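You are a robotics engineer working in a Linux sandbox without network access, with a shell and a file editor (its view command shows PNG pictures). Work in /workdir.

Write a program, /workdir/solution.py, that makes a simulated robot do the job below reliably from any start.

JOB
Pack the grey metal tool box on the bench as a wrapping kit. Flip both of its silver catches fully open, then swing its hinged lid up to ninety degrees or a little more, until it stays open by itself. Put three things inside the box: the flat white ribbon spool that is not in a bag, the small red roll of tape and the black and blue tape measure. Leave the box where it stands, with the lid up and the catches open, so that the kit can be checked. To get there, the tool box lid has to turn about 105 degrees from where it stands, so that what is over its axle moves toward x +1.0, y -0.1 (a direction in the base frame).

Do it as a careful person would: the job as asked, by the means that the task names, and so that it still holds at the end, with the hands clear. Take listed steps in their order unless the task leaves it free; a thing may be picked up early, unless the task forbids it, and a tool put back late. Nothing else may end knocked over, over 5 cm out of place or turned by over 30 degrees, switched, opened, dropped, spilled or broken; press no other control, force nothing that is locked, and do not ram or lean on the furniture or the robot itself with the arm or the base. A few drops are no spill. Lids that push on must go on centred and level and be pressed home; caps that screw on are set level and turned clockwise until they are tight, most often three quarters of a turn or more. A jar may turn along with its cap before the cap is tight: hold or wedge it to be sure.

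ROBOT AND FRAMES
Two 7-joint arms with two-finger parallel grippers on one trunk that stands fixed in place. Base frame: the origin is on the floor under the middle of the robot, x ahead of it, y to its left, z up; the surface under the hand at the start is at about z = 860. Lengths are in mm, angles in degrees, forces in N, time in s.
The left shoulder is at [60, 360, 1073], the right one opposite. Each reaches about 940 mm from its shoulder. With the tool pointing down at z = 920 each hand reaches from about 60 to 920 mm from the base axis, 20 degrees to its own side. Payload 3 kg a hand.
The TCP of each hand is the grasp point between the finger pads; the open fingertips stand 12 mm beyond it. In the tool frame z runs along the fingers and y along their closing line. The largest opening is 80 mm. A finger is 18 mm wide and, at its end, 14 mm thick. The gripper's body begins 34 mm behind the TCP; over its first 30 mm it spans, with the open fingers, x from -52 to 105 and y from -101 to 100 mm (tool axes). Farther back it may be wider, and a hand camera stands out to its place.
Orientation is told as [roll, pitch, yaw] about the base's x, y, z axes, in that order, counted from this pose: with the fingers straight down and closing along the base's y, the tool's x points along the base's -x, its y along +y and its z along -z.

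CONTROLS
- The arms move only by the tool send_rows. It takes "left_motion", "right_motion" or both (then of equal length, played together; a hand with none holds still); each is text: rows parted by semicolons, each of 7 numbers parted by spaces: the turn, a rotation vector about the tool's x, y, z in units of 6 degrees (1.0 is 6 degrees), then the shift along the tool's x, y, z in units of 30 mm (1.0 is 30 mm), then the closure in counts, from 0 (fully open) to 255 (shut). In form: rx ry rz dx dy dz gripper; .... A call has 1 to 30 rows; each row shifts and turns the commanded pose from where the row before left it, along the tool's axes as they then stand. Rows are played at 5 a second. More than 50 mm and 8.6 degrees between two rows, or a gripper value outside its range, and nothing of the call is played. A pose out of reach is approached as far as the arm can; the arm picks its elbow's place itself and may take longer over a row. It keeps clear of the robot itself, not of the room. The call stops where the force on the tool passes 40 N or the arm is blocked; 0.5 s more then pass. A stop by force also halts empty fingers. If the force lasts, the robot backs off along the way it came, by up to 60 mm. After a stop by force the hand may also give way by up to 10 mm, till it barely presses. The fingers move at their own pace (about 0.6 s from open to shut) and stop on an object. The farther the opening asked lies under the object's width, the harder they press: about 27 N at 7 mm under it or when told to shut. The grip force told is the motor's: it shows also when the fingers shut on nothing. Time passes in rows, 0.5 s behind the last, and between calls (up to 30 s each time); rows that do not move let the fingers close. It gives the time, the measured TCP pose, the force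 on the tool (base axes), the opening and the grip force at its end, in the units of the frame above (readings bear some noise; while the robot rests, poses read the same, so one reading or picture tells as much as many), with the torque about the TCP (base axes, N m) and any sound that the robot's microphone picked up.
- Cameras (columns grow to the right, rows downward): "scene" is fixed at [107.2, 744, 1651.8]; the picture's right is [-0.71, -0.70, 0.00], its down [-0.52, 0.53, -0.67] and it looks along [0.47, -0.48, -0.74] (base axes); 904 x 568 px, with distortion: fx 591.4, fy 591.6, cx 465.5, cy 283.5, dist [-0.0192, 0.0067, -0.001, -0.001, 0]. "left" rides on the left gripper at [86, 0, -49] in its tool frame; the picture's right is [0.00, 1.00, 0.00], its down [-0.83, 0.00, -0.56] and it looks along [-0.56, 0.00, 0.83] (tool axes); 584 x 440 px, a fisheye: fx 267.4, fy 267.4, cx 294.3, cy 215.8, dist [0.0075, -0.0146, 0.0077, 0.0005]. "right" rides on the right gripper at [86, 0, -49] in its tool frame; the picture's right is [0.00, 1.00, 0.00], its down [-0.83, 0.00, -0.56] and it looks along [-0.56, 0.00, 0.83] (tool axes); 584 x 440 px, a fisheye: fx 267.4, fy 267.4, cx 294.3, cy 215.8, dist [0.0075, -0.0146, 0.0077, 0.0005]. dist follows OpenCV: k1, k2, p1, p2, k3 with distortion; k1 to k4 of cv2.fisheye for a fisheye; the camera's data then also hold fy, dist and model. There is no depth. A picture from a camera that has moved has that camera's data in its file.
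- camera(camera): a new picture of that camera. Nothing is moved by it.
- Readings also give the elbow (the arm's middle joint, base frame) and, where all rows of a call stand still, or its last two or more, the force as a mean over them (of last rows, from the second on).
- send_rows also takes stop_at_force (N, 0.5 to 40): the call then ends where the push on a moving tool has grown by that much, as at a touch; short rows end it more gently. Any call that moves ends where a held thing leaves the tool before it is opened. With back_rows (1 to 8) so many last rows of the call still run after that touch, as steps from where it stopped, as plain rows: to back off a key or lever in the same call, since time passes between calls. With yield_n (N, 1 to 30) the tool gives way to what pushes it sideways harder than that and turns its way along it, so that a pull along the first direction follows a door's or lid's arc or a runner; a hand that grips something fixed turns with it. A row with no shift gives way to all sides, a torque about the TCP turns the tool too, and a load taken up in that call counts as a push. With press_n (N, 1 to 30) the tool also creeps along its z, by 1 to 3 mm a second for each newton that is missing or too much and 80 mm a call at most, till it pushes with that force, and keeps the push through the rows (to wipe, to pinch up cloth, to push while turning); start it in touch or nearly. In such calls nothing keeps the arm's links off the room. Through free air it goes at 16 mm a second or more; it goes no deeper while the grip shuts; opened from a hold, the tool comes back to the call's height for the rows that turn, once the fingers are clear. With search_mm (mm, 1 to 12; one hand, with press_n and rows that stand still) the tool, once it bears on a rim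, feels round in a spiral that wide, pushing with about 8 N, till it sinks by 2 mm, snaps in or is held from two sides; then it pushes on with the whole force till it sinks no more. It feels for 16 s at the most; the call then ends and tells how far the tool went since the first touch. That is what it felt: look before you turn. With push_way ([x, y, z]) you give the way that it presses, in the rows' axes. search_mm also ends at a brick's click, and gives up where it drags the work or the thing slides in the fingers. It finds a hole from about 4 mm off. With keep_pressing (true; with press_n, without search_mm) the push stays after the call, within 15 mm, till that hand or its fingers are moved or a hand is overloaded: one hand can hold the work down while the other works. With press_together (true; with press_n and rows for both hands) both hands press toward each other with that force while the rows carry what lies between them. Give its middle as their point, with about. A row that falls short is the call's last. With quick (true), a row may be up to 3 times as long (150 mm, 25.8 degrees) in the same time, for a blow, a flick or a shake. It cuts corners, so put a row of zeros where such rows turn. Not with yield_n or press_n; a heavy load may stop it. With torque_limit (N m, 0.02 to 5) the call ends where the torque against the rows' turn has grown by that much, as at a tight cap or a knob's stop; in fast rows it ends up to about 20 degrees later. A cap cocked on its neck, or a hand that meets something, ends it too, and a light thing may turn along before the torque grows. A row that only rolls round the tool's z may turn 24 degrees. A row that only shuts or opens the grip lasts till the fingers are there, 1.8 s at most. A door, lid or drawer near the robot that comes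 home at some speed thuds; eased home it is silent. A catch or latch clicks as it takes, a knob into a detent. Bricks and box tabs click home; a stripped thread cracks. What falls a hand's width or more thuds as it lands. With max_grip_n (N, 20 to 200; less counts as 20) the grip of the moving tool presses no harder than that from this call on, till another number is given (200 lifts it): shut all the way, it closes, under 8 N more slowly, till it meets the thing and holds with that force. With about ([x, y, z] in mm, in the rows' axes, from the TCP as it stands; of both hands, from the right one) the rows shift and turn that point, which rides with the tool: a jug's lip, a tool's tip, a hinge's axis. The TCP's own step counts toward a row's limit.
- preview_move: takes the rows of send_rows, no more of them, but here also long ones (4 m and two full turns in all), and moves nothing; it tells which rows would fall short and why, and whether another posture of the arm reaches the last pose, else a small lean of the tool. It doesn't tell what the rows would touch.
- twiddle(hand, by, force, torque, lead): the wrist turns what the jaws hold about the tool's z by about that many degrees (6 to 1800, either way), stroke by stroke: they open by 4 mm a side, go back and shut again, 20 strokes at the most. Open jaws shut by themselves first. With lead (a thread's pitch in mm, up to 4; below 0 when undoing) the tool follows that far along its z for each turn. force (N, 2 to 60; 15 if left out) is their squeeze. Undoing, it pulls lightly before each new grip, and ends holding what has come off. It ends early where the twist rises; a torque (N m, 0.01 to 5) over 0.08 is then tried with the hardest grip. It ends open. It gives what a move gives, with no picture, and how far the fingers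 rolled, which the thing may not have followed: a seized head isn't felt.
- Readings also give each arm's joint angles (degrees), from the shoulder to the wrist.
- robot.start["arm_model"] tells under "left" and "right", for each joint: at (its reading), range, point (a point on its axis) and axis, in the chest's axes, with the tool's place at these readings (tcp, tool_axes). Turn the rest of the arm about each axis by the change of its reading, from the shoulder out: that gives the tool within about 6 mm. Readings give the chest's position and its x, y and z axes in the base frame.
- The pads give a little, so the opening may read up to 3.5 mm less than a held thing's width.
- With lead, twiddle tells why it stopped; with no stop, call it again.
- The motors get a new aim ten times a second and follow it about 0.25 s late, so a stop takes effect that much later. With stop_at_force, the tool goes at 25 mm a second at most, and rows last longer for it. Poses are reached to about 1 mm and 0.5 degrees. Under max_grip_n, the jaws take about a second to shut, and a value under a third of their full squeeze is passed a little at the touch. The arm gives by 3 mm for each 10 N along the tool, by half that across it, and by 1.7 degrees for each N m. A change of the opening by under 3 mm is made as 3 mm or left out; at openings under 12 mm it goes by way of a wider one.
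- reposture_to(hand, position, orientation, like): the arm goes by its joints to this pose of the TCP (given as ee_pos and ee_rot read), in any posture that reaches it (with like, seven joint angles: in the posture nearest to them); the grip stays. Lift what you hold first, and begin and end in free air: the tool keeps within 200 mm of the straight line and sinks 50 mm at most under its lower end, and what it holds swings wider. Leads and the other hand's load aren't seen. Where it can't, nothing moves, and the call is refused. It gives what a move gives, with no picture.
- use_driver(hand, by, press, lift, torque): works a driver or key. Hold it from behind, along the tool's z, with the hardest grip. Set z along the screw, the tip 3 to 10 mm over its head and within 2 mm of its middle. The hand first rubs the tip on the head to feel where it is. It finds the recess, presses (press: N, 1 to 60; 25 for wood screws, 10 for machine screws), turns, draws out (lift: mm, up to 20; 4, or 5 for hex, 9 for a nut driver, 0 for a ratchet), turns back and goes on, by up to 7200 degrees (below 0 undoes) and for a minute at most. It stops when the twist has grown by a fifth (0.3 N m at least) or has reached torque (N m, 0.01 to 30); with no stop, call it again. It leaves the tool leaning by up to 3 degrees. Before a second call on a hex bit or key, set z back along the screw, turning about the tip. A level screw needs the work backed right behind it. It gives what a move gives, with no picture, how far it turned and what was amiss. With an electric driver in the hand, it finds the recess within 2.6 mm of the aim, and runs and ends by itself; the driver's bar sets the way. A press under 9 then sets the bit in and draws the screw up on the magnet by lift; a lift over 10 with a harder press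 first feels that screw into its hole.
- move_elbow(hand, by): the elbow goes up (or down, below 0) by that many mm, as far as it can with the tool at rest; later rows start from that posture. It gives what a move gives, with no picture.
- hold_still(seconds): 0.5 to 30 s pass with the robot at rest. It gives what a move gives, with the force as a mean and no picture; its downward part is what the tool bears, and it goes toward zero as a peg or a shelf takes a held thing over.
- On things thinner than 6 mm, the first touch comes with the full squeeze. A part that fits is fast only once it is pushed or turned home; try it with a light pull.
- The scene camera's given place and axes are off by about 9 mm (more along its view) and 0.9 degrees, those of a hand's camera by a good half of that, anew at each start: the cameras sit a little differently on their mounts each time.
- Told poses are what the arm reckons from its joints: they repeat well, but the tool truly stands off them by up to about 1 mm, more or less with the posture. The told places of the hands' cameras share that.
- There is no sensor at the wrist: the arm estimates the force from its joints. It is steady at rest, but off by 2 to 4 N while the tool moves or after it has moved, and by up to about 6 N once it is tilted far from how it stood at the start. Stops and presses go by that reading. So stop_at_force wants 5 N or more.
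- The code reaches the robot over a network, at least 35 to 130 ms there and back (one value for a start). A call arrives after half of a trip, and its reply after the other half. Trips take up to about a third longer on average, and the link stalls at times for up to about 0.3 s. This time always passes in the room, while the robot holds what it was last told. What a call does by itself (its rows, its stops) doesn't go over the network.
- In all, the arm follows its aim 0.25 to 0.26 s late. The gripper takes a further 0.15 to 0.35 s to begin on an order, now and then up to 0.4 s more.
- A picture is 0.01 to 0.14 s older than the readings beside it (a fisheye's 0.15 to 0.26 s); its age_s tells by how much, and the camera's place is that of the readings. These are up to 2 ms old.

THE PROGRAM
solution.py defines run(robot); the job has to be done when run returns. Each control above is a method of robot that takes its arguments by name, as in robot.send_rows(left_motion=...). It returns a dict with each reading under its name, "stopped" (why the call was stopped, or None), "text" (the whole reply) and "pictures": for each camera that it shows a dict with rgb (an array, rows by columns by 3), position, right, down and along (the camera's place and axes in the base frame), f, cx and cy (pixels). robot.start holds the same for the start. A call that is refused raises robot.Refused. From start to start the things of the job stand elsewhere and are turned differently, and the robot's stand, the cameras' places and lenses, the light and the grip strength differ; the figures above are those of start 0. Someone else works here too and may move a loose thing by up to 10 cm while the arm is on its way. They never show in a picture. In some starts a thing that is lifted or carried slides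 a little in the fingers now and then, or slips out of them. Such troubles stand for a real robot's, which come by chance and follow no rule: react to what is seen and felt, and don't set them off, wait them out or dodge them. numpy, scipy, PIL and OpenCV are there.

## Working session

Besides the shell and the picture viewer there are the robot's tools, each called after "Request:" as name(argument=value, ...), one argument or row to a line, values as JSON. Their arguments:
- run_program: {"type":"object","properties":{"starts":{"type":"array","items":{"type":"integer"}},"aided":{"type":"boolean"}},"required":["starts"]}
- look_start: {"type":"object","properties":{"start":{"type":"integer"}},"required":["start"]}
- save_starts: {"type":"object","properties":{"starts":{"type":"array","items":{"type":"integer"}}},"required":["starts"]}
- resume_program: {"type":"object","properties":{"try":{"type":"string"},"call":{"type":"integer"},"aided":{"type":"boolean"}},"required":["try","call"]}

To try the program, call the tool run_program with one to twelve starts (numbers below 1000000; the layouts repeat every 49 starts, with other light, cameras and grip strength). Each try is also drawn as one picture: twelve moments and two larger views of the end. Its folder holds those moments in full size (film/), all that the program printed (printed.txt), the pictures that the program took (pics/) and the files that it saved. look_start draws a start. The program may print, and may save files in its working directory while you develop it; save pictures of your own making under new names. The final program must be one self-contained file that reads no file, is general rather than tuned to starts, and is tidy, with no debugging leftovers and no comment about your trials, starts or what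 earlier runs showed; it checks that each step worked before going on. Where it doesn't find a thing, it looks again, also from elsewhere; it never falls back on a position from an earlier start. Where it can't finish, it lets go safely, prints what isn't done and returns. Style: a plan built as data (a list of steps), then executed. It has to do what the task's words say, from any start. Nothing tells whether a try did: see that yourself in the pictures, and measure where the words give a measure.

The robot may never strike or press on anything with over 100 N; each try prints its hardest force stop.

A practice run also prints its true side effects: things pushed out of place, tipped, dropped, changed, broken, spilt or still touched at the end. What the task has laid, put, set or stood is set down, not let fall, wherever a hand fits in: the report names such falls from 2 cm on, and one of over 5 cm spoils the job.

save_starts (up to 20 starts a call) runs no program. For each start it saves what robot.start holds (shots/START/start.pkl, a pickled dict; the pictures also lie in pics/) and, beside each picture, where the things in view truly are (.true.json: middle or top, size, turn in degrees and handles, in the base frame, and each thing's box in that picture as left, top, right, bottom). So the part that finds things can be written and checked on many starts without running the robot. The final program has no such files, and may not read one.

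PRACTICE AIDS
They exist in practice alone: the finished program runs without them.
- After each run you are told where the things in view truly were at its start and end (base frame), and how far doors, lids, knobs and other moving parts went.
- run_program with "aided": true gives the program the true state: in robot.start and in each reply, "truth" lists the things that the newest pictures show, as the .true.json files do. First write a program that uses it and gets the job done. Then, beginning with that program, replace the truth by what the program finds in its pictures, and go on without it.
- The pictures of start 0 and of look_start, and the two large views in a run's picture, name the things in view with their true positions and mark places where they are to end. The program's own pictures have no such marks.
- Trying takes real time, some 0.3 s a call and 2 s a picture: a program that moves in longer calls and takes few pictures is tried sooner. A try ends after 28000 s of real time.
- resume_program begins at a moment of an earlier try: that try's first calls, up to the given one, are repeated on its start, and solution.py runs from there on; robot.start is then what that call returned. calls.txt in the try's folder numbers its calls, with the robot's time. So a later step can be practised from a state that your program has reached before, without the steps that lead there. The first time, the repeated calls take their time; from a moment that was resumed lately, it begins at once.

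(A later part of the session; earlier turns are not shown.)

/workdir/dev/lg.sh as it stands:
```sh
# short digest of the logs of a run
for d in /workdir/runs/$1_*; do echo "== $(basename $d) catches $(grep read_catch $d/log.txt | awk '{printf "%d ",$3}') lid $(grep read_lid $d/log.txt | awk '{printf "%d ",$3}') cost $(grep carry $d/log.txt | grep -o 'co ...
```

Request:
run_program(
  starts=[196,225,226,227,228,229,230,231,232,233,234],
  aided=true,
)

```text
start 196: the program ran to its end; ended at 377 s after 162 calls; force stops 0; side effects: none; picture: runs/020_start196/film.png
truly, at the start (base frame, mm): left tool box catch middle [533.0, -19.0, 980.0], turned to 0.0 degrees (shut 0.0, open 80.0); right tool box catch middle [513.0, -258.0, 980.0], turned to 0.0 degrees (shut 0.0, open 80.0); tool box lid middle [626.0, -153.0, 1000.0], turned to -0.0 degrees (shut 0.0, open 105.0); ribbon spool middle [927.0, 447.0, 872.0], turned -90.0 degrees; insulating tape middle [324.0, 474.0, 869.0], turned 180.0 degrees; tool box middle [626.0, -153.0, 920.0], turned -95.0 degrees; tape measure middle [394.0, 330.0, 893.0], turned -91.0 degrees; barcode scanner trigger middle [868.0, -379.0, 985.0], turned to -0.0 degrees (shut 0.0, open 12.0); barcode scanner middle [880.0, -410.0, 956.0], turned -160.0 degrees
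truly, at the end (base frame, mm): left tool box catch middle [534.0, -6.0, 959.0], turned to 80.0 degrees (shut 0.0, open 80.0); right tool box catch middle [514.0, -245.0, 959.0], turned to 80.0 degrees (shut 0.0, open 80.0); tool box lid middle [769.0, -165.0, 1069.0], turned to 105.0 degrees (shut 0.0, open 105.0); ribbon spool middle [631.0, -260.0, 876.0], turned -135.0 degrees; tool box top [626.0, -153.0, 864.0], turned -95.0 degrees; insulating tape middle [606.0, -76.0, 873.0], turned -51.0 degrees; tool box middle [626.0, -153.0, 920.0], turned -95.0 degrees; tape measure middle [578.0, -148.0, 897.0], turned 175.0 degrees
truly, parts that move: left tool box catch turns from 0 (shut) to 80 (open) degrees: 0 at the start, 0 to 80 on the way, 80 at the end; right tool box catch turns from 0 (shut) to 80 (open) degrees: 0 at the start, 0 to 80 on the way, 80 at the end; tool box lid turns from 0 (shut) to 105 (open) degrees: -0 at the start, -0 to 105 on the way, 105 at the end; barcode scanner trigger turns from 0 (shut) to 12 (open) degrees: -0 at the start, -0 to -0 on the way, -0 at the end; right carton flap turns from 0 (shut) to 190 (open) degrees: -0 at the start, -0 to -0 on the way, -0 at the end; terminal void key slides from 0 (shut) to 2 (open) mm: -0 at the start, -0 to -0 on the way, -0 at the end; terminal scrap key slides from 0 (shut) to 2 (open) mm: -0 at the start, -0 to -0 on the way, -0 at the end; terminal repair key slides from 0 (shut) to 2 (open) mm: -0 at the start, -0 to -0 on the way, -0 at the end
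the kit is packed

start 225: the program ran to its end; ended at 485 s after 208 calls; force stops 0; side effects: none; picture: runs/020_start225/film.png
truly, at the start (base frame, mm): left tool box catch middle [711.0, -303.0, 980.0], turned to 0.0 degrees (shut 0.0, open 80.0); right tool box catch middle [697.0, -63.0, 980.0], turned to 0.0 degrees (shut 0.0, open 80.0); tool box lid middle [600.0, -183.0, 1000.0], turned to -0.0 degrees (shut 0.0, open 105.0); ribbon spool middle [927.0, 347.0, 872.0], turned -90.0 degrees; insulating tape middle [327.0, 338.0, 869.0], turned -73.0 degrees; tool box middle [600.0, -183.0, 920.0], turned 93.0 degrees; tape measure middle [363.0, -55.0, 893.0], turned 45.0 degrees; small white box middle [698.0, 83.0, 890.0], turned -81.0 degrees; bagged tool handle middle [648.0, 222.0, 871.0], turned -54.0 degrees
truly, at the end (base frame, mm): left tool box catch middle [712.0, -315.0, 959.0], turned to 80.0 degrees (shut 0.0, open 80.0); right tool box catch middle [697.0, -75.0, 959.0], turned to 80.0 degrees (shut 0.0, open 80.0); tool box lid middle [456.0, -192.0, 1069.0], turned to 105.0 degrees (shut 0.0, open 105.0); ribbon spool middle [581.0, -75.0, 876.0], turned 54.0 degrees; tool box top [599.0, -183.0, 864.0], turned 94.0 degrees; insulating tape middle [598.0, -252.0, 873.0], turned -110.0 degrees; tool box middle [599.0, -183.0, 920.0], turned 94.0 degrees; tape measure middle [598.0, -180.0, 897.0], turned 175.0 degrees
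truly, parts that move: left tool box catch turns from 0 (shut) to 80 (open) degrees: 0 at the start, 0 to 80 on the way, 80 at the end; right tool box catch turns from 0 (shut) to 80 (open) degrees: 0 at the start, 0 to 80 on the way, 80 at the end; tool box lid turns from 0 (shut) to 105 (open) degrees: -0 at the start, -0 to 105 on the way, 105 at the end; parcel scale tare button slides from 0 (shut) to 2 (open) mm: -0 at the start, -0 to -0 on the way, -0 at the end; right carton flap turns from 0 (shut) to 190 (open) degrees: -0 at the start, -0 to -0 on the way, -0 at the end; barcode scanner trigger turns from 0 (shut) to 12 (open) degrees: -0 at the start, -0 to -0 on the way, -0 at the end; left carton flap turns from 0 (shut) to 190 (open) degrees: -0 at the start, -0 to -0 on the way, -0 at the end; clamshell lid turns from 0 (shut) to 170 (open) degrees: -0 at the start, -0 to -0 on the way, -0 at the end
the kit is packed

start 226: the program ran to its end; ended at 332 s after 141 calls; force stops 0; side effects: none; picture: runs/020_start226/film.png
truly, at the start (base frame, mm): left tool box catch middle [620.0, -208.0, 980.0], turned to 0.0 degrees (shut 0.0, open 80.0); right tool box catch middle [383.0, -244.0, 980.0], turned to 0.0 degrees (shut 0.0, open 80.0); tool box lid middle [511.0, -330.0, 1000.0], turned to -0.0 degrees (shut 0.0, open 105.0); ribbon spool middle [877.0, 347.0, 872.0], turned -90.0 degrees; insulating tape middle [443.0, 239.0, 869.0], turned 86.0 degrees; tool box middle [511.0, -330.0, 920.0], turned -171.0 degrees; tape measure middle [392.0, -42.0, 893.0], turned 170.0 degrees; small white box middle [648.0, 84.0, 890.0], turned -81.0 degrees; packing tape roll middle [804.0, -48.0, 896.0], turned -90.0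 degrees; bagged tool handle middle [598.0, 222.0, 871.0], turned -54.0 degrees
truly, at the end (base frame, mm): left tool box catch middle [631.0, -206.0, 959.0], turned to 80.0 degrees (shut 0.0, open 80.0); right tool box catch middle [394.0, -243.0, 959.0], turned to 80.0 degrees (shut 0.0, open 80.0); tool box lid middle [532.0, -472.0, 1069.0], turned to 105.0 degrees (shut 0.0, open 105.0); ribbon spool middle [403.0, -337.0, 876.0], turned 118.0 degrees; tool box top [510.0, -330.0, 864.0], turned -171.0 degrees; insulating tape middle [579.0, -286.0, 873.0], turned -175.0 degrees; tool box middle [510.0, -330.0, 920.0], turned -171.0 degrees; tape measure middle [503.0, -284.0, 897.0], turned 99.0 degrees
truly, parts that move: left tool box catch turns from 0 (shut) to 80 (open) degrees: 0 at the start, 0 to 80 on the way, 80 at the end; right tool box catch turns from 0 (shut) to 80 (open) degrees: 0 at the start, 0 to 80 on the way, 80 at the end; tool box lid turns from 0 (shut) to 105 (open) degrees: -0 at the start, -0 to 105 on the way, 105 at the end; barcode scanner trigger turns from 0 (shut) to 12 (open) degrees: -0 at the start, -0 to -0 on the way, -0 at the end; parcel scale tare button slides from 0 (shut) to 2 (open) mm: -0 at the start, -0 to -0 on the way, -0 at the end; right carton flap turns from 0 (shut) to 190 (open) degrees: -0 at the start, -0 to -0 on the way, -0 at the end; clamshell lid turns from 0 (shut) to 170 (open) degrees: -0 at the start, -0 to -0 on the way, -0 at the end
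the kit is packed

start 227: the program ran to its end; ended at 475 s after 190 calls; force stops 0; side effects: none; picture: runs/020_start227/film.png
truly, at the start (base frame, mm): left tool box catch middle [703.0, -343.0, 980.0], turned to 0.0 degrees (shut 0.0, open 80.0); right tool box catch middle [739.0, -105.0, 980.0], turned to 0.0 degrees (shut 0.0, open 80.0); tool box lid middle [619.0, -202.0, 1000.0], turned to -0.0 degrees (shut 0.0, open 105.0); ribbon spool middle [927.0, 347.0, 872.0], turned -90.0 degrees; insulating tape middle [393.0, 433.0, 869.0], turned 11.0 degrees; tool box middle [619.0, -202.0, 920.0], turned 81.0 degrees; tape measure middle [491.0, 49.0, 893.0], turned 15.0 degrees; small white box middle [698.0, 83.0, 890.0], turned -81.0 degrees; bagged tool handle middle [648.0, 222.0, 871.0], turned -54.0 degrees; barcode scanner trigger middle [868.0, -479.0, 985.0], turned to -0.0 degrees (shut 0.0, open 12.0); barcode scanner middle [880.0, -510.0, 956.0], turned -160.0 degrees; bagged spoon middle [685.0, 350.0, 867.0], turned -70.0 degrees
truly, at the end (base frame, mm): left tool box catch middle [701.0, -356.0, 959.0], turned to 80.0 degrees (shut 0.0, open 80.0); right tool box catch middle [737.0, -118.0, 959.0], turned to 80.0 degrees (shut 0.0, open 80.0); tool box lid middle [477.0, -180.0, 1069.0], turned to 105.0 degrees (shut 0.0, open 105.0); ribbon spool middle [591.0, -308.0, 876.0], turned -36.0 degrees; tool box top [619.0, -202.0, 864.0], turned 81.0 degrees; insulating tape middle [626.0, -126.0, 873.0], turned 95.0 degrees; tool box middle [619.0, -202.0, 920.0], turned 81.0 degrees; tape measure middle [618.0, -203.0, 897.0], turned 179.0 degrees
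truly, parts that move: left tool box catch turns from 0 (shut) to 80 (open) degrees: 0 at the start, 0 to 80 on the way, 80 at the end; right tool box catch turns from 0 (shut) to 80 (open) degrees: 0 at the start, 0 to 80 on the way, 80 at the end; tool box lid turns from 0 (shut) to 105 (open) degrees: -0 at the start, -0 to 105 on the way, 105 at the end; barcode scanner trigger turns from 0 (shut) to 12 (open) degrees: -0 at the start, -0 to -0 on the way, -0 at the end; right carton flap turns from 0 (shut) to 190 (open) degrees: -0 at the start, -0 to -0 on the way, -0 at the end; left carton flap turns from 0 (shut) to 190 (open) degrees: -0 at the start, -0 to -0 on the way, -0 at the end; parcel scale tare button slides from 0 (shut) to 2 (open) mm: -0 at the start, -0 to -0 on the way, -0 at the end; clamshell lid turns from 0 (shut) to 170 (open) degrees: -0 at the start, -0 to -0 on the way, -0 at the end
the kit is packed

start 228: the program ran to its end; ended at 385 s after 163 calls; force stops 0; side effects: none; picture: runs/020_start228/film.png
truly, at the start (base frame, mm): left tool box catch middle [410.0, -505.0, 980.0], turned to 0.0 degrees (shut 0.0, open 80.0); right tool box catch middle [649.0, -484.0, 980.0], turned to 0.0 degrees (shut 0.0, open 80.0); tool box lid middle [526.0, -390.0, 1000.0], turned to -0.0 degrees (shut 0.0, open 105.0); ribbon spool middle [877.0, 297.0, 872.0], turned -90.0 degrees; insulating tape middle [401.0, 297.0, 869.0], turned -156.0 degrees; tool box middle [526.0, -390.0, 920.0], turned 5.0 degrees; tape measure middle [303.0, -116.0, 893.0], turned 161.0 degrees; small white box middle [648.0, 34.0, 890.0], turned -81.0 degrees
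truly, at the end (base frame, mm): left tool box catch middle [395.0, -506.0, 959.0], turned to 80.0 degrees (shut 0.0, open 80.0); right tool box catch middle [634.0, -486.0, 959.0], turned to 80.0 degrees (shut 0.0, open 80.0); tool box lid middle [513.0, -248.0, 1069.0], turned to 105.0 degrees (shut 0.0, open 105.0); ribbon spool middle [417.0, -405.0, 876.0], turned 125.0 degrees; tool box top [525.0, -390.0, 864.0], turned 5.0 degrees; insulating tape middle [601.0, -412.0, 873.0], turned 118.0 degrees; tool box middle [525.0, -390.0, 920.0], turned 5.0 degrees; tape measure middle [528.0, -433.0, 897.0], turned -85.0 degrees
truly, parts that move: left tool box catch turns from 0 (shut) to 80 (open) degrees: 0 at the start, 0 to 80 on the way, 80 at the end; right tool box catch turns from 0 (shut) to 80 (open) degrees: 0 at the start, 0 to 80 on the way, 80 at the end; tool box lid turns from 0 (shut) to 105 (open) degrees: -0 at the start, -0 to 105 on the way, 105 at the end; parcel scale tare button slides from 0 (shut) to 2 (open) mm: -0 at the start, -0 to -0 on the way, -0 at the end; barcode scanner trigger turns from 0 (shut) to 12 (open) degrees: -0 at the start, -0 to -0 on the way, -0 at the end; clamshell lid turns from 0 (shut) to 170 (open) degrees: -0 at the start, -0 to -0 on the way, -0 at the end
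the kit is packed

start 229: the program ran to its end; ended at 673 s after 277 calls; force stops 0; side effects: none; picture: runs/020_start229/film.png
truly, at the start (base frame, mm): left tool box catch middle [706.0, -274.0, 980.0], turned to 0.0 degrees (shut 0.0, open 80.0); right tool box catch middle [699.0, -34.0, 980.0], turned to 0.0 degrees (shut 0.0, open 80.0); tool box lid middle [598.0, -151.0, 1000.0], turned to -0.0 degrees (shut 0.0, open 105.0); ribbon spool middle [877.0, 397.0, 872.0], turned -90.0 degrees; insulating tape middle [292.0, 132.0, 869.0], turned 88.0 degrees; tool box middle [598.0, -151.0, 920.0], turned 92.0 degrees; tape measure middle [414.0, 84.0, 893.0], turned -26.0 degrees; small white box middle [648.0, 133.0, 890.0], turned -81.0 degrees; bagged tool handle middle [598.0, 272.0, 871.0], turned -54.0 degrees
truly, at the end (base frame, mm): left tool box catch middle [706.0, -286.0, 959.0], turned to 80.0 degrees (shut 0.0, open 80.0); right tool box catch middle [698.0, -46.0, 959.0], turned to 80.0 degrees (shut 0.0, open 80.0); tool box lid middle [454.0, -155.0, 1069.0], turned to 105.0 degrees (shut 0.0, open 105.0); ribbon spool middle [584.0, -41.0, 876.0], turned 51.0 degrees; tool box top [597.0, -150.0, 864.0], turned 92.0 degrees; insulating tape middle [595.0, -212.0, 873.0], turned -109.0 degrees; tool box middle [597.0, -150.0, 920.0], turned 92.0 degrees; tape measure middle [597.0, -150.0, 897.0], turned 174.0 degrees
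truly, parts that move: left tool box catch turns from 0 (shut) to 80 (open) degrees: 0 at the start, 0 to 80 on the way, 80 at the end; right tool box catch turns from 0 (shut) to 80 (open) degrees: 0 at the start, 0 to 80 on the way, 80 at the end; tool box lid turns from 0 (shut) to 105 (open) degrees: -0 at the start, -0 to 105 on the way, 105 at the end; parcel scale tare button slides from 0 (shut) to 2 (open) mm: -0 at the start, -0 to -0 on the way, -0 at the end; barcode scanner trigger turns from 0 (shut) to 12 (open) degrees: -0 at the start, -0 to -0 on the way, -0 at the end; right carton flap turns from 0 (shut) to 190 (open) degrees: -0 at the start, -0 to -0 on the way, -0 at the end; left carton flap turns from 0 (shut) to 190 (open) degrees: -0 at the start, -0 to -0 on the way, -0 at the end; terminal scrap key slides from 0 (shut) to 2 (open) mm: -0 at the start, -0 to -0 on the way, -0 at the end
the kit is packed

start 230: the program ran to its end; ended at 391 s after 164 calls; force stops 0; side effects: none; picture: runs/020_start230/film.png
truly, at the start (base frame, mm): left tool box catch middle [662.0, -353.0, 980.0], turned to 0.0 degrees (shut 0.0, open 80.0); right tool box catch middle [657.0, -113.0, 980.0], turned to 0.0 degrees (shut 0.0, open 80.0); tool box lid middle [555.0, -229.0, 1000.0], turned to -0.0 degrees (shut 0.0, open 105.0); ribbon spool middle [827.0, 347.0, 872.0], turned -90.0 degrees; insulating tape middle [283.0, 468.0, 869.0], turned -147.0 degrees; tool box middle [555.0, -229.0, 920.0], turned 91.0 degrees; tape measure middle [229.0, -88.0, 893.0], turned -149.0 degrees; barcode scanner trigger middle [769.0, -478.0, 985.0], turned to -0.0 degrees (shut 0.0, open 12.0); barcode scanner middle [780.0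, -510.0, 956.0], turned -160.0 degrees; small white box middle [598.0, 84.0, 890.0], turned -81.0 degrees; parcel scale middle [570.0, -610.0, 869.0], turned -90.0 degrees
truly, at the end (base frame, mm): left tool box catch middle [662.0, -365.0, 959.0], turned to 80.0 degrees (shut 0.0, open 80.0); right tool box catch middle [656.0, -125.0, 959.0], turned to 80.0 degrees (shut 0.0, open 80.0); tool box lid middle [411.0, -231.0, 1069.0], turned to 105.0 degrees (shut 0.0, open 105.0); ribbon spool middle [561.0, -120.0, 876.0], turned 20.0 degrees; tool box top [555.0, -228.0, 864.0], turned 91.0 degrees; insulating tape middle [554.0, -303.0, 873.0], turned -78.0 degrees; tool box middle [555.0, -228.0, 920.0], turned 91.0 degrees; tape measure middle [560.0, -225.0, 897.0], turned 173.0 degrees
truly, parts that move: left tool box catch turns from 0 (shut) to 80 (open) degrees: 0 at the start, 0 to 80 on the way, 80 at the end; right tool box catch turns from 0 (shut) to 80 (open) degrees: 0 at the start, 0 to 80 on the way, 80 at the end; tool box lid turns from 0 (shut) to 105 (open) degrees: -0 at the start, -0 to 105 on the way, 105 at the end; barcode scanner trigger turns from 0 (shut) to 12 (open) degrees: -0 at the start, -0 to -0 on the way, -0 at the end; right carton flap turns from 0 (shut) to 190 (open) degrees: -0 at the start, -0 to -0 on the way, -0 at the end; terminal scrap key slides from 0 (shut) to 2 (open) mm: -0 at the start, -0 to -0 on the way, -0 at the end; terminal void key slides from 0 (shut) to 2 (open) mm: -0 at the start, -0 to -0 on the way, -0 at the end; left carton flap turns from 0 (shut) to 190 (open) degrees: -0 at the start, -0 to -0 on the way, -0 at the end
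the kit is packed

start 231: the program ran to its end; ended at 390 s after 166 calls; force stops 0; side effects: none; picture: runs/020_start231/film.png
truly, at the start (base frame, mm): left tool box catch middle [497.0, -418.0, 980.0], turned to 0.0 degrees (shut 0.0, open 80.0); right tool box catch middle [730.0, -362.0, 980.0], turned to 0.0 degrees (shut 0.0, open 80.0); tool box lid middle [595.0, -287.0, 1000.0], turned to -0.0 degrees (shut 0.0, open 105.0); ribbon spool middle [827.0, 347.0, 872.0], turned -90.0 degrees; insulating tape middle [312.0, 439.0, 869.0], turned -154.0 degrees; tool box middle [595.0, -287.0, 920.0], turned 13.0 degrees; tape measure middle [369.0, 188.0, 893.0], turned 56.0 degrees; small white box middle [598.0, 84.0, 890.0], turned -81.0 degrees; packing tape roll middle [754.0, -48.0, 896.0], turned -90.0 degrees; bagged tool handle middle [548.0, 222.0, 871.0], turned -54.0 degrees; bagged pink case middle [754.0, 145.0, 876.0], turned -70.0 degrees
truly, at the end (base frame, mm): left tool box catch middle [483.0, -420.0, 959.0], turned to 80.0 degrees (shut 0.0, open 80.0); right tool box catch middle [717.0, -365.0, 959.0], turned to 80.0 degrees (shut 0.0, open 80.0); tool box lid middle [561.0, -148.0, 1069.0], turned to 105.0 degrees (shut 0.0, open 105.0); ribbon spool middle [492.0, -318.0, 876.0], turned 14.0 degrees; tool box top [594.0, -287.0, 864.0], turned 13.0 degrees; insulating tape middle [669.0, -276.0, 873.0], turned -141.0 degrees; tool box middle [594.0, -287.0, 920.0], turned 13.0 degrees; tape measure middle [606.0, -331.0, 897.0], turned 104.0 degrees
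truly, parts that move: left tool box catch turns from 0 (shut) to 80 (open) degrees: 0 at the start, 0 to 80 on the way, 80 at the end; right tool box catch turns from 0 (shut) to 80 (open) degrees: 0 at the start, 0 to 80 on the way, 80 at the end; tool box lid turns from 0 (shut) to 105 (open) degrees: -0 at the start, -0 to 105 on the way, 105 at the end; parcel scale tare button slides from 0 (shut) to 2 (open) mm: -0 at the start, -0 to -0 on the way, -0 at the end; barcode scanner trigger turns from 0 (shut) to 12 (open) degrees: -0 at the start, -0 to -0 on the way, -0 at the end; right carton flap turns from 0 (shut) to 190 (open) degrees: -0 at the start, -0 to -0 on the way, -0 at the end; clamshell lid turns from 0 (shut) to 170 (open) degrees: -0 at the start, -0 to -0 on the way, -0 at the end; left carton flap turns from 0 (shut) to 190 (open) degrees: -0 at the start, -0 to -0 on the way, -0 at the end
the kit is packed

start 232: the program ran to its end; ended at 392 s after 170 calls; force stops 0; side effects: none; picture: runs/020_start232/film.png
truly, at the start (base frame, mm): left tool box catch middle [313.0, -314.0, 980.0], turned to 0.0 degrees (shut 0.0, open 80.0); right tool box catch middle [541.0, -390.0, 980.0], turned to 0.0 degrees (shut 0.0, open 80.0); tool box lid middle [465.0, -255.0, 1000.0], turned to -0.0 degrees (shut 0.0, open 105.0); ribbon spool middle [827.0, 447.0, 872.0], turned -90.0 degrees; insulating tape middle [325.0, 394.0, 869.0], turned -155.0 degrees; tool box middle [465.0, -255.0, 920.0], turned -18.0 degrees; tape measure middle [261.0, 138.0, 893.0], turned -16.0 degrees; parcel scale tare button middle [484.0, -565.0, 879.0], slid to -0.0 (shut 0.0, open 2.0); parcel scale middle [570.0, -510.0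, 869.0], turned -90.0 degrees
truly, at the end (base frame, mm): left tool box catch middle [300.0, -310.0, 959.0], turned to 80.0 degrees (shut 0.0, open 80.0); right tool box catch middle [528.0, -385.0, 959.0], turned to 80.0 degrees (shut 0.0, open 80.0); tool box lid middle [510.0, -119.0, 1069.0], turned to 105.0 degrees (shut 0.0, open 105.0); ribbon spool middle [359.0, -228.0, 876.0], turned 90.0 degrees; tool box top [465.0, -255.0, 864.0], turned -18.0 degrees; insulating tape middle [538.0, -276.0, 873.0], turned -174.0 degrees; tool box middle [465.0, -255.0, 920.0], turned -18.0 degrees; tape measure middle [452.0, -296.0, 897.0], turned -107.0 degrees
truly, parts that move: left tool box catch turns from 0 (shut) to 80 (open) degrees: 0 at the start, 0 to 80 on the way, 80 at the end; right tool box catch turns from 0 (shut) to 80 (open) degrees: 0 at the start, 0 to 80 on the way, 80 at the end; tool box lid turns from 0 (shut) to 105 (open) degrees: -0 at the start, -0 to 105 on the way, 105 at the end; parcel scale tare button slides from 0 (shut) to 2 (open) mm: -0 at the start, -0 to -0 on the way, -0 at the end; barcode scanner trigger turns from 0 (shut) to 12 (open) degrees: -0 at the start, -0 to -0 on the way, -0 at the end; terminal void key slides from 0 (shut) to 2 (open) mm: -0 at the start, -0 to -0 on the way, -0 at the end; terminal scrap key slides from 0 (shut) to 2 (open) mm: -0 at the start, -0 to -0 on the way, -0 at the end; right carton flap turns from 0 (shut) to 190 (open) degrees: -0 at the start, -0 to -0 on the way, -0 at the end
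the kit is packed

start 233: the program ran to its end; ended at 338 s after 149 calls; force stops 0; side effects: none; picture: runs/020_start233/film.png
truly, at the start (base frame, mm): left tool box catch middle [377.0, -197.0, 980.0], turned to 0.0 degrees (shut 0.0, open 80.0); right tool box catch middle [471.0, -418.0, 980.0], turned to 0.0 degrees (shut 0.0, open 80.0); tool box lid middle [522.0, -272.0, 1000.0], turned to -0.0 degrees (shut 0.0, open 105.0); ribbon spool middle [827.0, 297.0, 872.0], turned -90.0 degrees; insulating tape middle [221.0, 268.0, 869.0], turned 101.0 degrees; tool box middle [522.0, -272.0, 920.0], turned -67.0 degrees; tape measure middle [297.0, -55.0, 893.0], turned -35.0 degrees; barcode scanner trigger middle [768.0, -529.0, 985.0], turned to -0.0 degrees (shut 0.0, open 12.0); barcode scanner middle [780.0, -560.0, 956.0], turned -160.0 degrees; small white box middle [598.0, 33.0, 890.0], turned -81.0 degrees
truly, at the end (base frame, mm): left tool box catch middle [372.0, -186.0, 959.0], turned to 80.0 degrees (shut 0.0, open 80.0); right tool box catch middle [466.0, -407.0, 959.0], turned to 80.0 degrees (shut 0.0, open 80.0); tool box lid middle [654.0, -217.0, 1069.0], turned to 105.0 degrees (shut 0.0, open 105.0); ribbon spool middle [474.0, -176.0, 876.0], turned 44.0 degrees; tool box top [522.0, -273.0, 864.0], turned -67.0 degrees; insulating tape middle [525.0, -353.0, 873.0], turned 175.0 degrees; tool box middle [522.0, -273.0, 920.0], turned -67.0 degrees; tape measure middle [481.0, -290.0, 897.0], turned 23.0 degrees
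truly, parts that move: left tool box catch turns from 0 (shut) to 80 (open) degrees: 0 at the start, 0 to 80 on the way, 80 at the end; right tool box catch turns from 0 (shut) to 80 (open) degrees: 0 at the start, 0 to 80 on the way, 80 at the end; tool box lid turns from 0 (shut) to 105 (open) degrees: -0 at the start, -0 to 105 on the way, 105 at the end; barcode scanner trigger turns from 0 (shut) to 12 (open) degrees: -0 at the start, -0 to -0 on the way, -0 at the end; right carton flap turns from 0 (shut) to 190 (open) degrees: -0 at the start, -0 to -0 on the way, -0 at the end; left carton flap turns from 0 (shut) to 190 (open) degrees: -0 at the start, -0 to -0 on the way, -0 at the end; terminal scrap key slides from 0 (shut) to 2 (open) mm: -0 at the start, -0 to -0 on the way, -0 at the end; terminal repair key slides from 0 (shut) to 2 (open) mm: -0 at the start, -0 to -0 on the way, -0 at the end
the kit is packed

start 234: the program ran to its end; ended at 346 s after 152 calls; force stops 0; side effects: none; picture: runs/020_start234/film.png
truly, at the start (base frame, mm): left tool box catch middle [746.0, -172.0, 980.0], turned to 0.0 degrees (shut 0.0, open 80.0); right tool box catch middle [509.0, -131.0, 980.0], turned to 0.0 degrees (shut 0.0, open 80.0); tool box lid middle [604.0, -253.0, 1000.0], turned to -0.0 degrees (shut 0.0, open 105.0); ribbon spool middle [927.0, 447.0, 872.0], turned -90.0 degrees; insulating tape middle [502.0, 180.0, 869.0], turned 8.0 degrees; tool box middle [604.0, -253.0, 920.0], turned 170.0 degrees; tape measure middle [307.0, 269.0, 893.0], turned -83.0 degrees; small white box middle [698.0, 184.0, 890.0], turned -81.0 degrees; barcode scanner trigger middle [869.0, -378.0, 985.0], turned to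 -0.0 degrees (shut 0.0, open 12.0); barcode scanner middle [880.0, -410.0, 956.0], turned -160.0 degrees; parcel scale middle [670.0, -510.0, 869.0], turned -90.0 degrees; parcel scale tare button middle [584.0, -565.0, 879.0], slid to -0.0 (shut 0.0, open 2.0); bagged tool handle middle [648.0, 322.0, 871.0], turned -54.0 degrees; packing tape roll middle [854.0, 52.0, 896.0], turned -90.0 degrees; bagged pink case middle [854.0, 245.0, 876.0], turned -70.0 degrees
truly, at the end (base frame, mm): left tool box catch middle [759.0, -174.0, 959.0], turned to 80.0 degrees (shut 0.0, open 80.0); right tool box catch middle [523.0, -133.0, 959.0], turned to 80.0 degrees (shut 0.0, open 80.0); tool box lid middle [580.0, -394.0, 1069.0], turned to 105.0 degrees (shut 0.0, open 105.0); ribbon spool middle [498.0, -233.0, 876.0], turned 105.0 degrees; tool box top [604.0, -253.0, 864.0], turned 170.0 degrees; insulating tape middle [684.0, -238.0, 873.0], turned 88.0 degrees; tool box middle [604.0, -253.0, 920.0], turned 170.0 degrees; tape measure middle [614.0, -208.0, 897.0], turned 80.0 degrees
truly, parts that move: left tool box catch turns from 0 (shut) to 80 (open) degrees: 0 at the start, 0 to 80 on the way, 80 at the end; right tool box catch turns from 0 (shut) to 80 (open) degrees: 0 at the start, 0 to 80 on the way, 80 at the end; tool box lid turns from 0 (shut) to 105 (open) degrees: -0 at the start, -0 to 105 on the way, 105 at the end; barcode scanner trigger turns from 0 (shut) to 12 (open) degrees: -0 at the start, -0 to -0 on the way, -0 at the end; parcel scale tare button slides from 0 (shut) to 2 (open) mm: -0 at the start, -0 to -0 on the way, -0 at the end; right carton flap turns from 0 (shut) to 190 (open) degrees: -0 at the start, -0 to -0 on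 the way, -0 at the end; clamshell lid turns from 0 (shut) to 170 (open) degrees: -0 at the start, -0 to -0 on the way, -0 at the end
the kit is packed
```

```bash
cd /workdir && sh dev/lg.sh 020; for d in runs/020_*; do echo $d; grep -E "carry|setback" $d/log.txt | cut -c1-110; done | head -90
```

```text
== 020_start196 catches 80 80 80 85  lid 105 105 105 105  cost 0.4+0.7 0.4+0.7 0.0+0.8 1.4+0.3 
setback (pack the roll of tape): the left arm was stopped on its way (stopped (left hand): the held thing left the tool; the 
  slip at [ 421.9  449.3 1194.1]
== 020_start225 catches 80 85 70 80  lid 106 106 106 106  cost 1.1+0.5 2.0+0.5 0.3+1.6 0.0+1.8 0.0+6.8 0.9+0.6 
  v10 play left stopped in row 5 (left hand): the held thing left the tool;  dz -0.6
setback (make room for the lid): the left hand fell short of its aim (stopped in row 5 (left hand): the held thing left the t
  slip at [ 435.7   99.1 1051.4]
  v24 play left stopped in row 4 (left hand): the force on the tool changed  dz 14.3
  v30 play right stopped in row 6 (right hand): the force on the tool changed dz 13.5
== 020_start226 catches 80 75 75 75  lid 106 106 106 106  cost 0.2+1.2 0.0+0.8 0.0+0.0 
== 020_start227 catches 80 90 75 80  lid 106 106 106 106  cost 0.7+1.3 0.6+2.7 0.1+4.7 0.1+6.4 0.0+0.6 
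== 020_start228 catches 90 75 85 80  lid 104 104 105 105  cost 0.3+0.1 0.0+0.9 0.0+1.0 1.4+0.1 
== 020_start229 catches 80 75 75 80  lid 106 106 106 106  cost 0.4+1.5 0.4+1.7 0.0+1.6 0.0+7.0 0.0+1.6 0.0+1.6 0.0+1.6 0.0+7.0 0.4+0.7 
  v26 play right stopped in row 5 (right hand): the held thing left the tool; dz -191.6
setback (pack the roll of tape): the right hand fell short of its aim (stopped in row 5 (right hand): the held thing left the
  slip at [333.3 177.8 993.4]
  v30 play right stopped in row 7 (right hand): the held thing left the tool; dz -137.1
setback (pack the roll of tape): the right hand fell short of its aim (stopped in row 7 (right hand): the held thing left the
  slip at [ 332.5  177.2 1047.9]
  v34 play right stopped in row 11 (right hand): the held thing left the tool dz 1.0
setback (pack the roll of tape): the right hand fell short of its aim (stopped in row 11 (right hand): the held thing left th
  slip at [ 340.7  167.2 1186. ]
== 020_start230 catches 80 90 70 80  lid 106 106 106 106  cost 0.4+2.1 0.5+0.1 0.0+2.7 0.0+1.9 
== 020_start231 catches 85 75 85 80  lid 105 105 105 105  cost 0.1+0.4 0.0+0.9 1.2+0.9 0.0+0.0 
== 020_start232 catches 80 80 80 75  lid 105 105 105 105  cost 0.2+1.0 0.1+1.1 0.0+0.9 0.0+0.0 
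  v20 follow_thing roll of tape False [-26.9 -55.4   0.5] sh0 s0.08 tilt 0 at [352.0, 448.0, 869.0]
setback (pack the roll of tape): the roll of tape is not where it was
== 020_start233 catches 80 75 75 80  lid 106 106 106 106  cost 0.2+0.9 0.8+1.7 0.7+0.0 
== 020_start234 catches 85 75 80 75  lid 106 106 106 106  cost 0.6+1.4 0.0+0.8 0.0+0.4 
runs/020_start196
  carry ribbon spool left cost 0.4+0.7 to [ 625.2 -220.5  881.8] lean 22
  carry roll of tape left cost 0.4+0.7 to [636.8 -77.5 881.8] lean 22
setback (pack the roll of tape): the left arm was stopped on its way (stopped (left hand): the held thing left
  carry roll of tape left cost 0.0+0.8 to [603.9 -74.8 879. ] lean 0
  carry tape measure right cost 1.4+0.3 to [ 582.6 -149.3  911. ] lean 0
runs/020_start225
  carry tape measure left cost 1.1+0.5 to [436. 100. 907.] lean 0
setback (make room for the lid): the left hand fell short of its aim (stopped in row 5 (left hand): the held t
  carry tape measure left cost 2.0+0.5 to [436. 100. 907.] lean 8
  carry ribbon spool left cost 0.3+1.6 to [ 592.7 -113.2  881.8] lean 22
  carry roll of tape right cost 0.0+1.8 to [480. 220. 875.] lean 0
  carry roll of tape right cost 0.0+6.8 to [ 600.8 -242.4  881.8] lean 22
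  carry tape measure right cost 0.9+0.6 to [ 600.  -180.3  911. ] lean 22
runs/020_start226
  carry ribbon spool left cost 0.2+1.2 to [ 442.7 -331.9  880.9] lean 15
  carry roll of tape right cost 0.0+0.8 to [ 580.8 -289.3  879. ] lean 0
  carry tape measure right cost 0.0+0.0 to [ 503.4 -286.1  911. ] lean 0
runs/020_start227
  carry tape measure left cost 0.7+1.3 to [388. 160. 907.] lean 8
  carry ribbon spool left cost 0.6+2.7 to [460.  333.  877.8] lean 22
  carry ribbon spool right cost 0.1+4.7 to [ 604.1 -267.3  881.8] lean 22
  carry roll of tape right cost 0.1+6.4 to [ 626.5 -125.6  881.8] lean 22
  carry tape measure right cost 0.0+0.6 to [ 617.8 -201.2  911. ] lean 22
runs/020_start228
  carry ribbon spool left cost 0.3+0.1 to [436.  85. 875.] lean 0
  carry ribbon spool right cost 0.0+0.9 to [ 458.  -403.2  880.9] lean 15
  carry roll of tape right cost 0.0+1.0 to [ 602.3 -412.1  879. ] lean 0
  carry tape measure right cost 1.4+0.1 to [ 527.8 -433.4  911. ] lean 0
runs/020_start229
  carry tape measure left cost 0.4+1.5 to [340. -32. 907.] lean 0
  carry ribbon spool left cost 0.4+1.7 to [592.5 -81.4 881.8] lean 22
  carry roll of tape right cost 0.0+1.6 to [332. 152. 875.] lean 0
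  carry roll of tape right cost 0.0+7.0 to [ 597.2 -210.8  881.8] lean 22
setback (pack the roll of tape): the right hand fell short of its aim (stopped in row 5 (right hand): the held
  carry roll of tape right cost 0.0+1.6 to [332. 152. 875.] lean 0
setback (pack the roll of tape): the right hand fell short of its aim (stopped in row 7 (right hand): the held
  carry roll of tape right cost 0.0+1.6 to [332. 152. 875.] lean 0
setback (pack the roll of tape): the right hand fell short of its aim (stopped in row 11 (right hand): the hel
  carry roll of tape right cost 0.0+1.6 to [332. 152. 875.] lean 0
  carry roll of tape right cost 0.0+7.0 to [ 597.2 -210.8  881.8] lean 22
  carry tape measure right cost 0.4+0.7 to [ 598.1 -148.7  911. ] lean 22
runs/020_start230
  carry ribbon spool left cost 0.4+2.1 to [ 563.9 -159.7  880.9] lean 15
  carry roll of tape left cost 0.5+0.1 to [440.   56.  880.5] lean 29
  carry roll of tape right cost 0.0+2.7 to [ 555.3 -302.9  881.8] lean 22
  carry tape measure right cost 0.0+1.9 to [ 562.5 -226.7  911. ] lean 15
runs/020_start231
  carry ribbon spool left cost 0.1+0.4 to [400.5  23.5 875. ] lean 0
  carry ribbon spool right cost 0.0+0.9 to [ 530.4 -310.8  880.9] lean 15
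  carry roll of tape right cost 1.2+0.9 to [ 669.6 -278.2  880.9] lean 15
  carry tape measure right cost 0.0+0.0 to [ 603.8 -330.6  911. ] lean 0
runs/020_start232
  carry ribbon spool left cost 0.2+1.0 to [ 397.  -241.5  880.9] lean 15
  carry roll of tape right cost 0.1+1.1 to [ 541.2 -261.6  880.1] lean 8
setback (pack the roll of tape): the roll of tape is not where it was
  carry roll of tape right cost 0.0+0.9 to [ 536.4 -275.8  881.8] lean 22
  carry tape measure right cost 0.0+0.0 to [ 449. -297.  911.] lean 0
runs/020_start233
  carry ribbon spool left cost 0.2+0.9 to [ 488.1 -213.8  880.9] lean 15
  carry roll of tape right cost 0.8+1.7 to [ 525.1 -353.5  879. ] lean 0
  carry tape measure right cost 0.7+0.0 to [ 481.3 -289.6  911. ] lean 0
runs/020_start234
  carry ribbon spool left cost 0.6+1.4 to [ 539.2 -243.6  881.8] lean 22
  carry roll of tape right cost 0.0+0.8 to [ 686.1 -235.7  879. ] lean 0
  carry tape measure right cost 0.0+0.4 to [ 613.8 -208.1  911. ] lean 0
```

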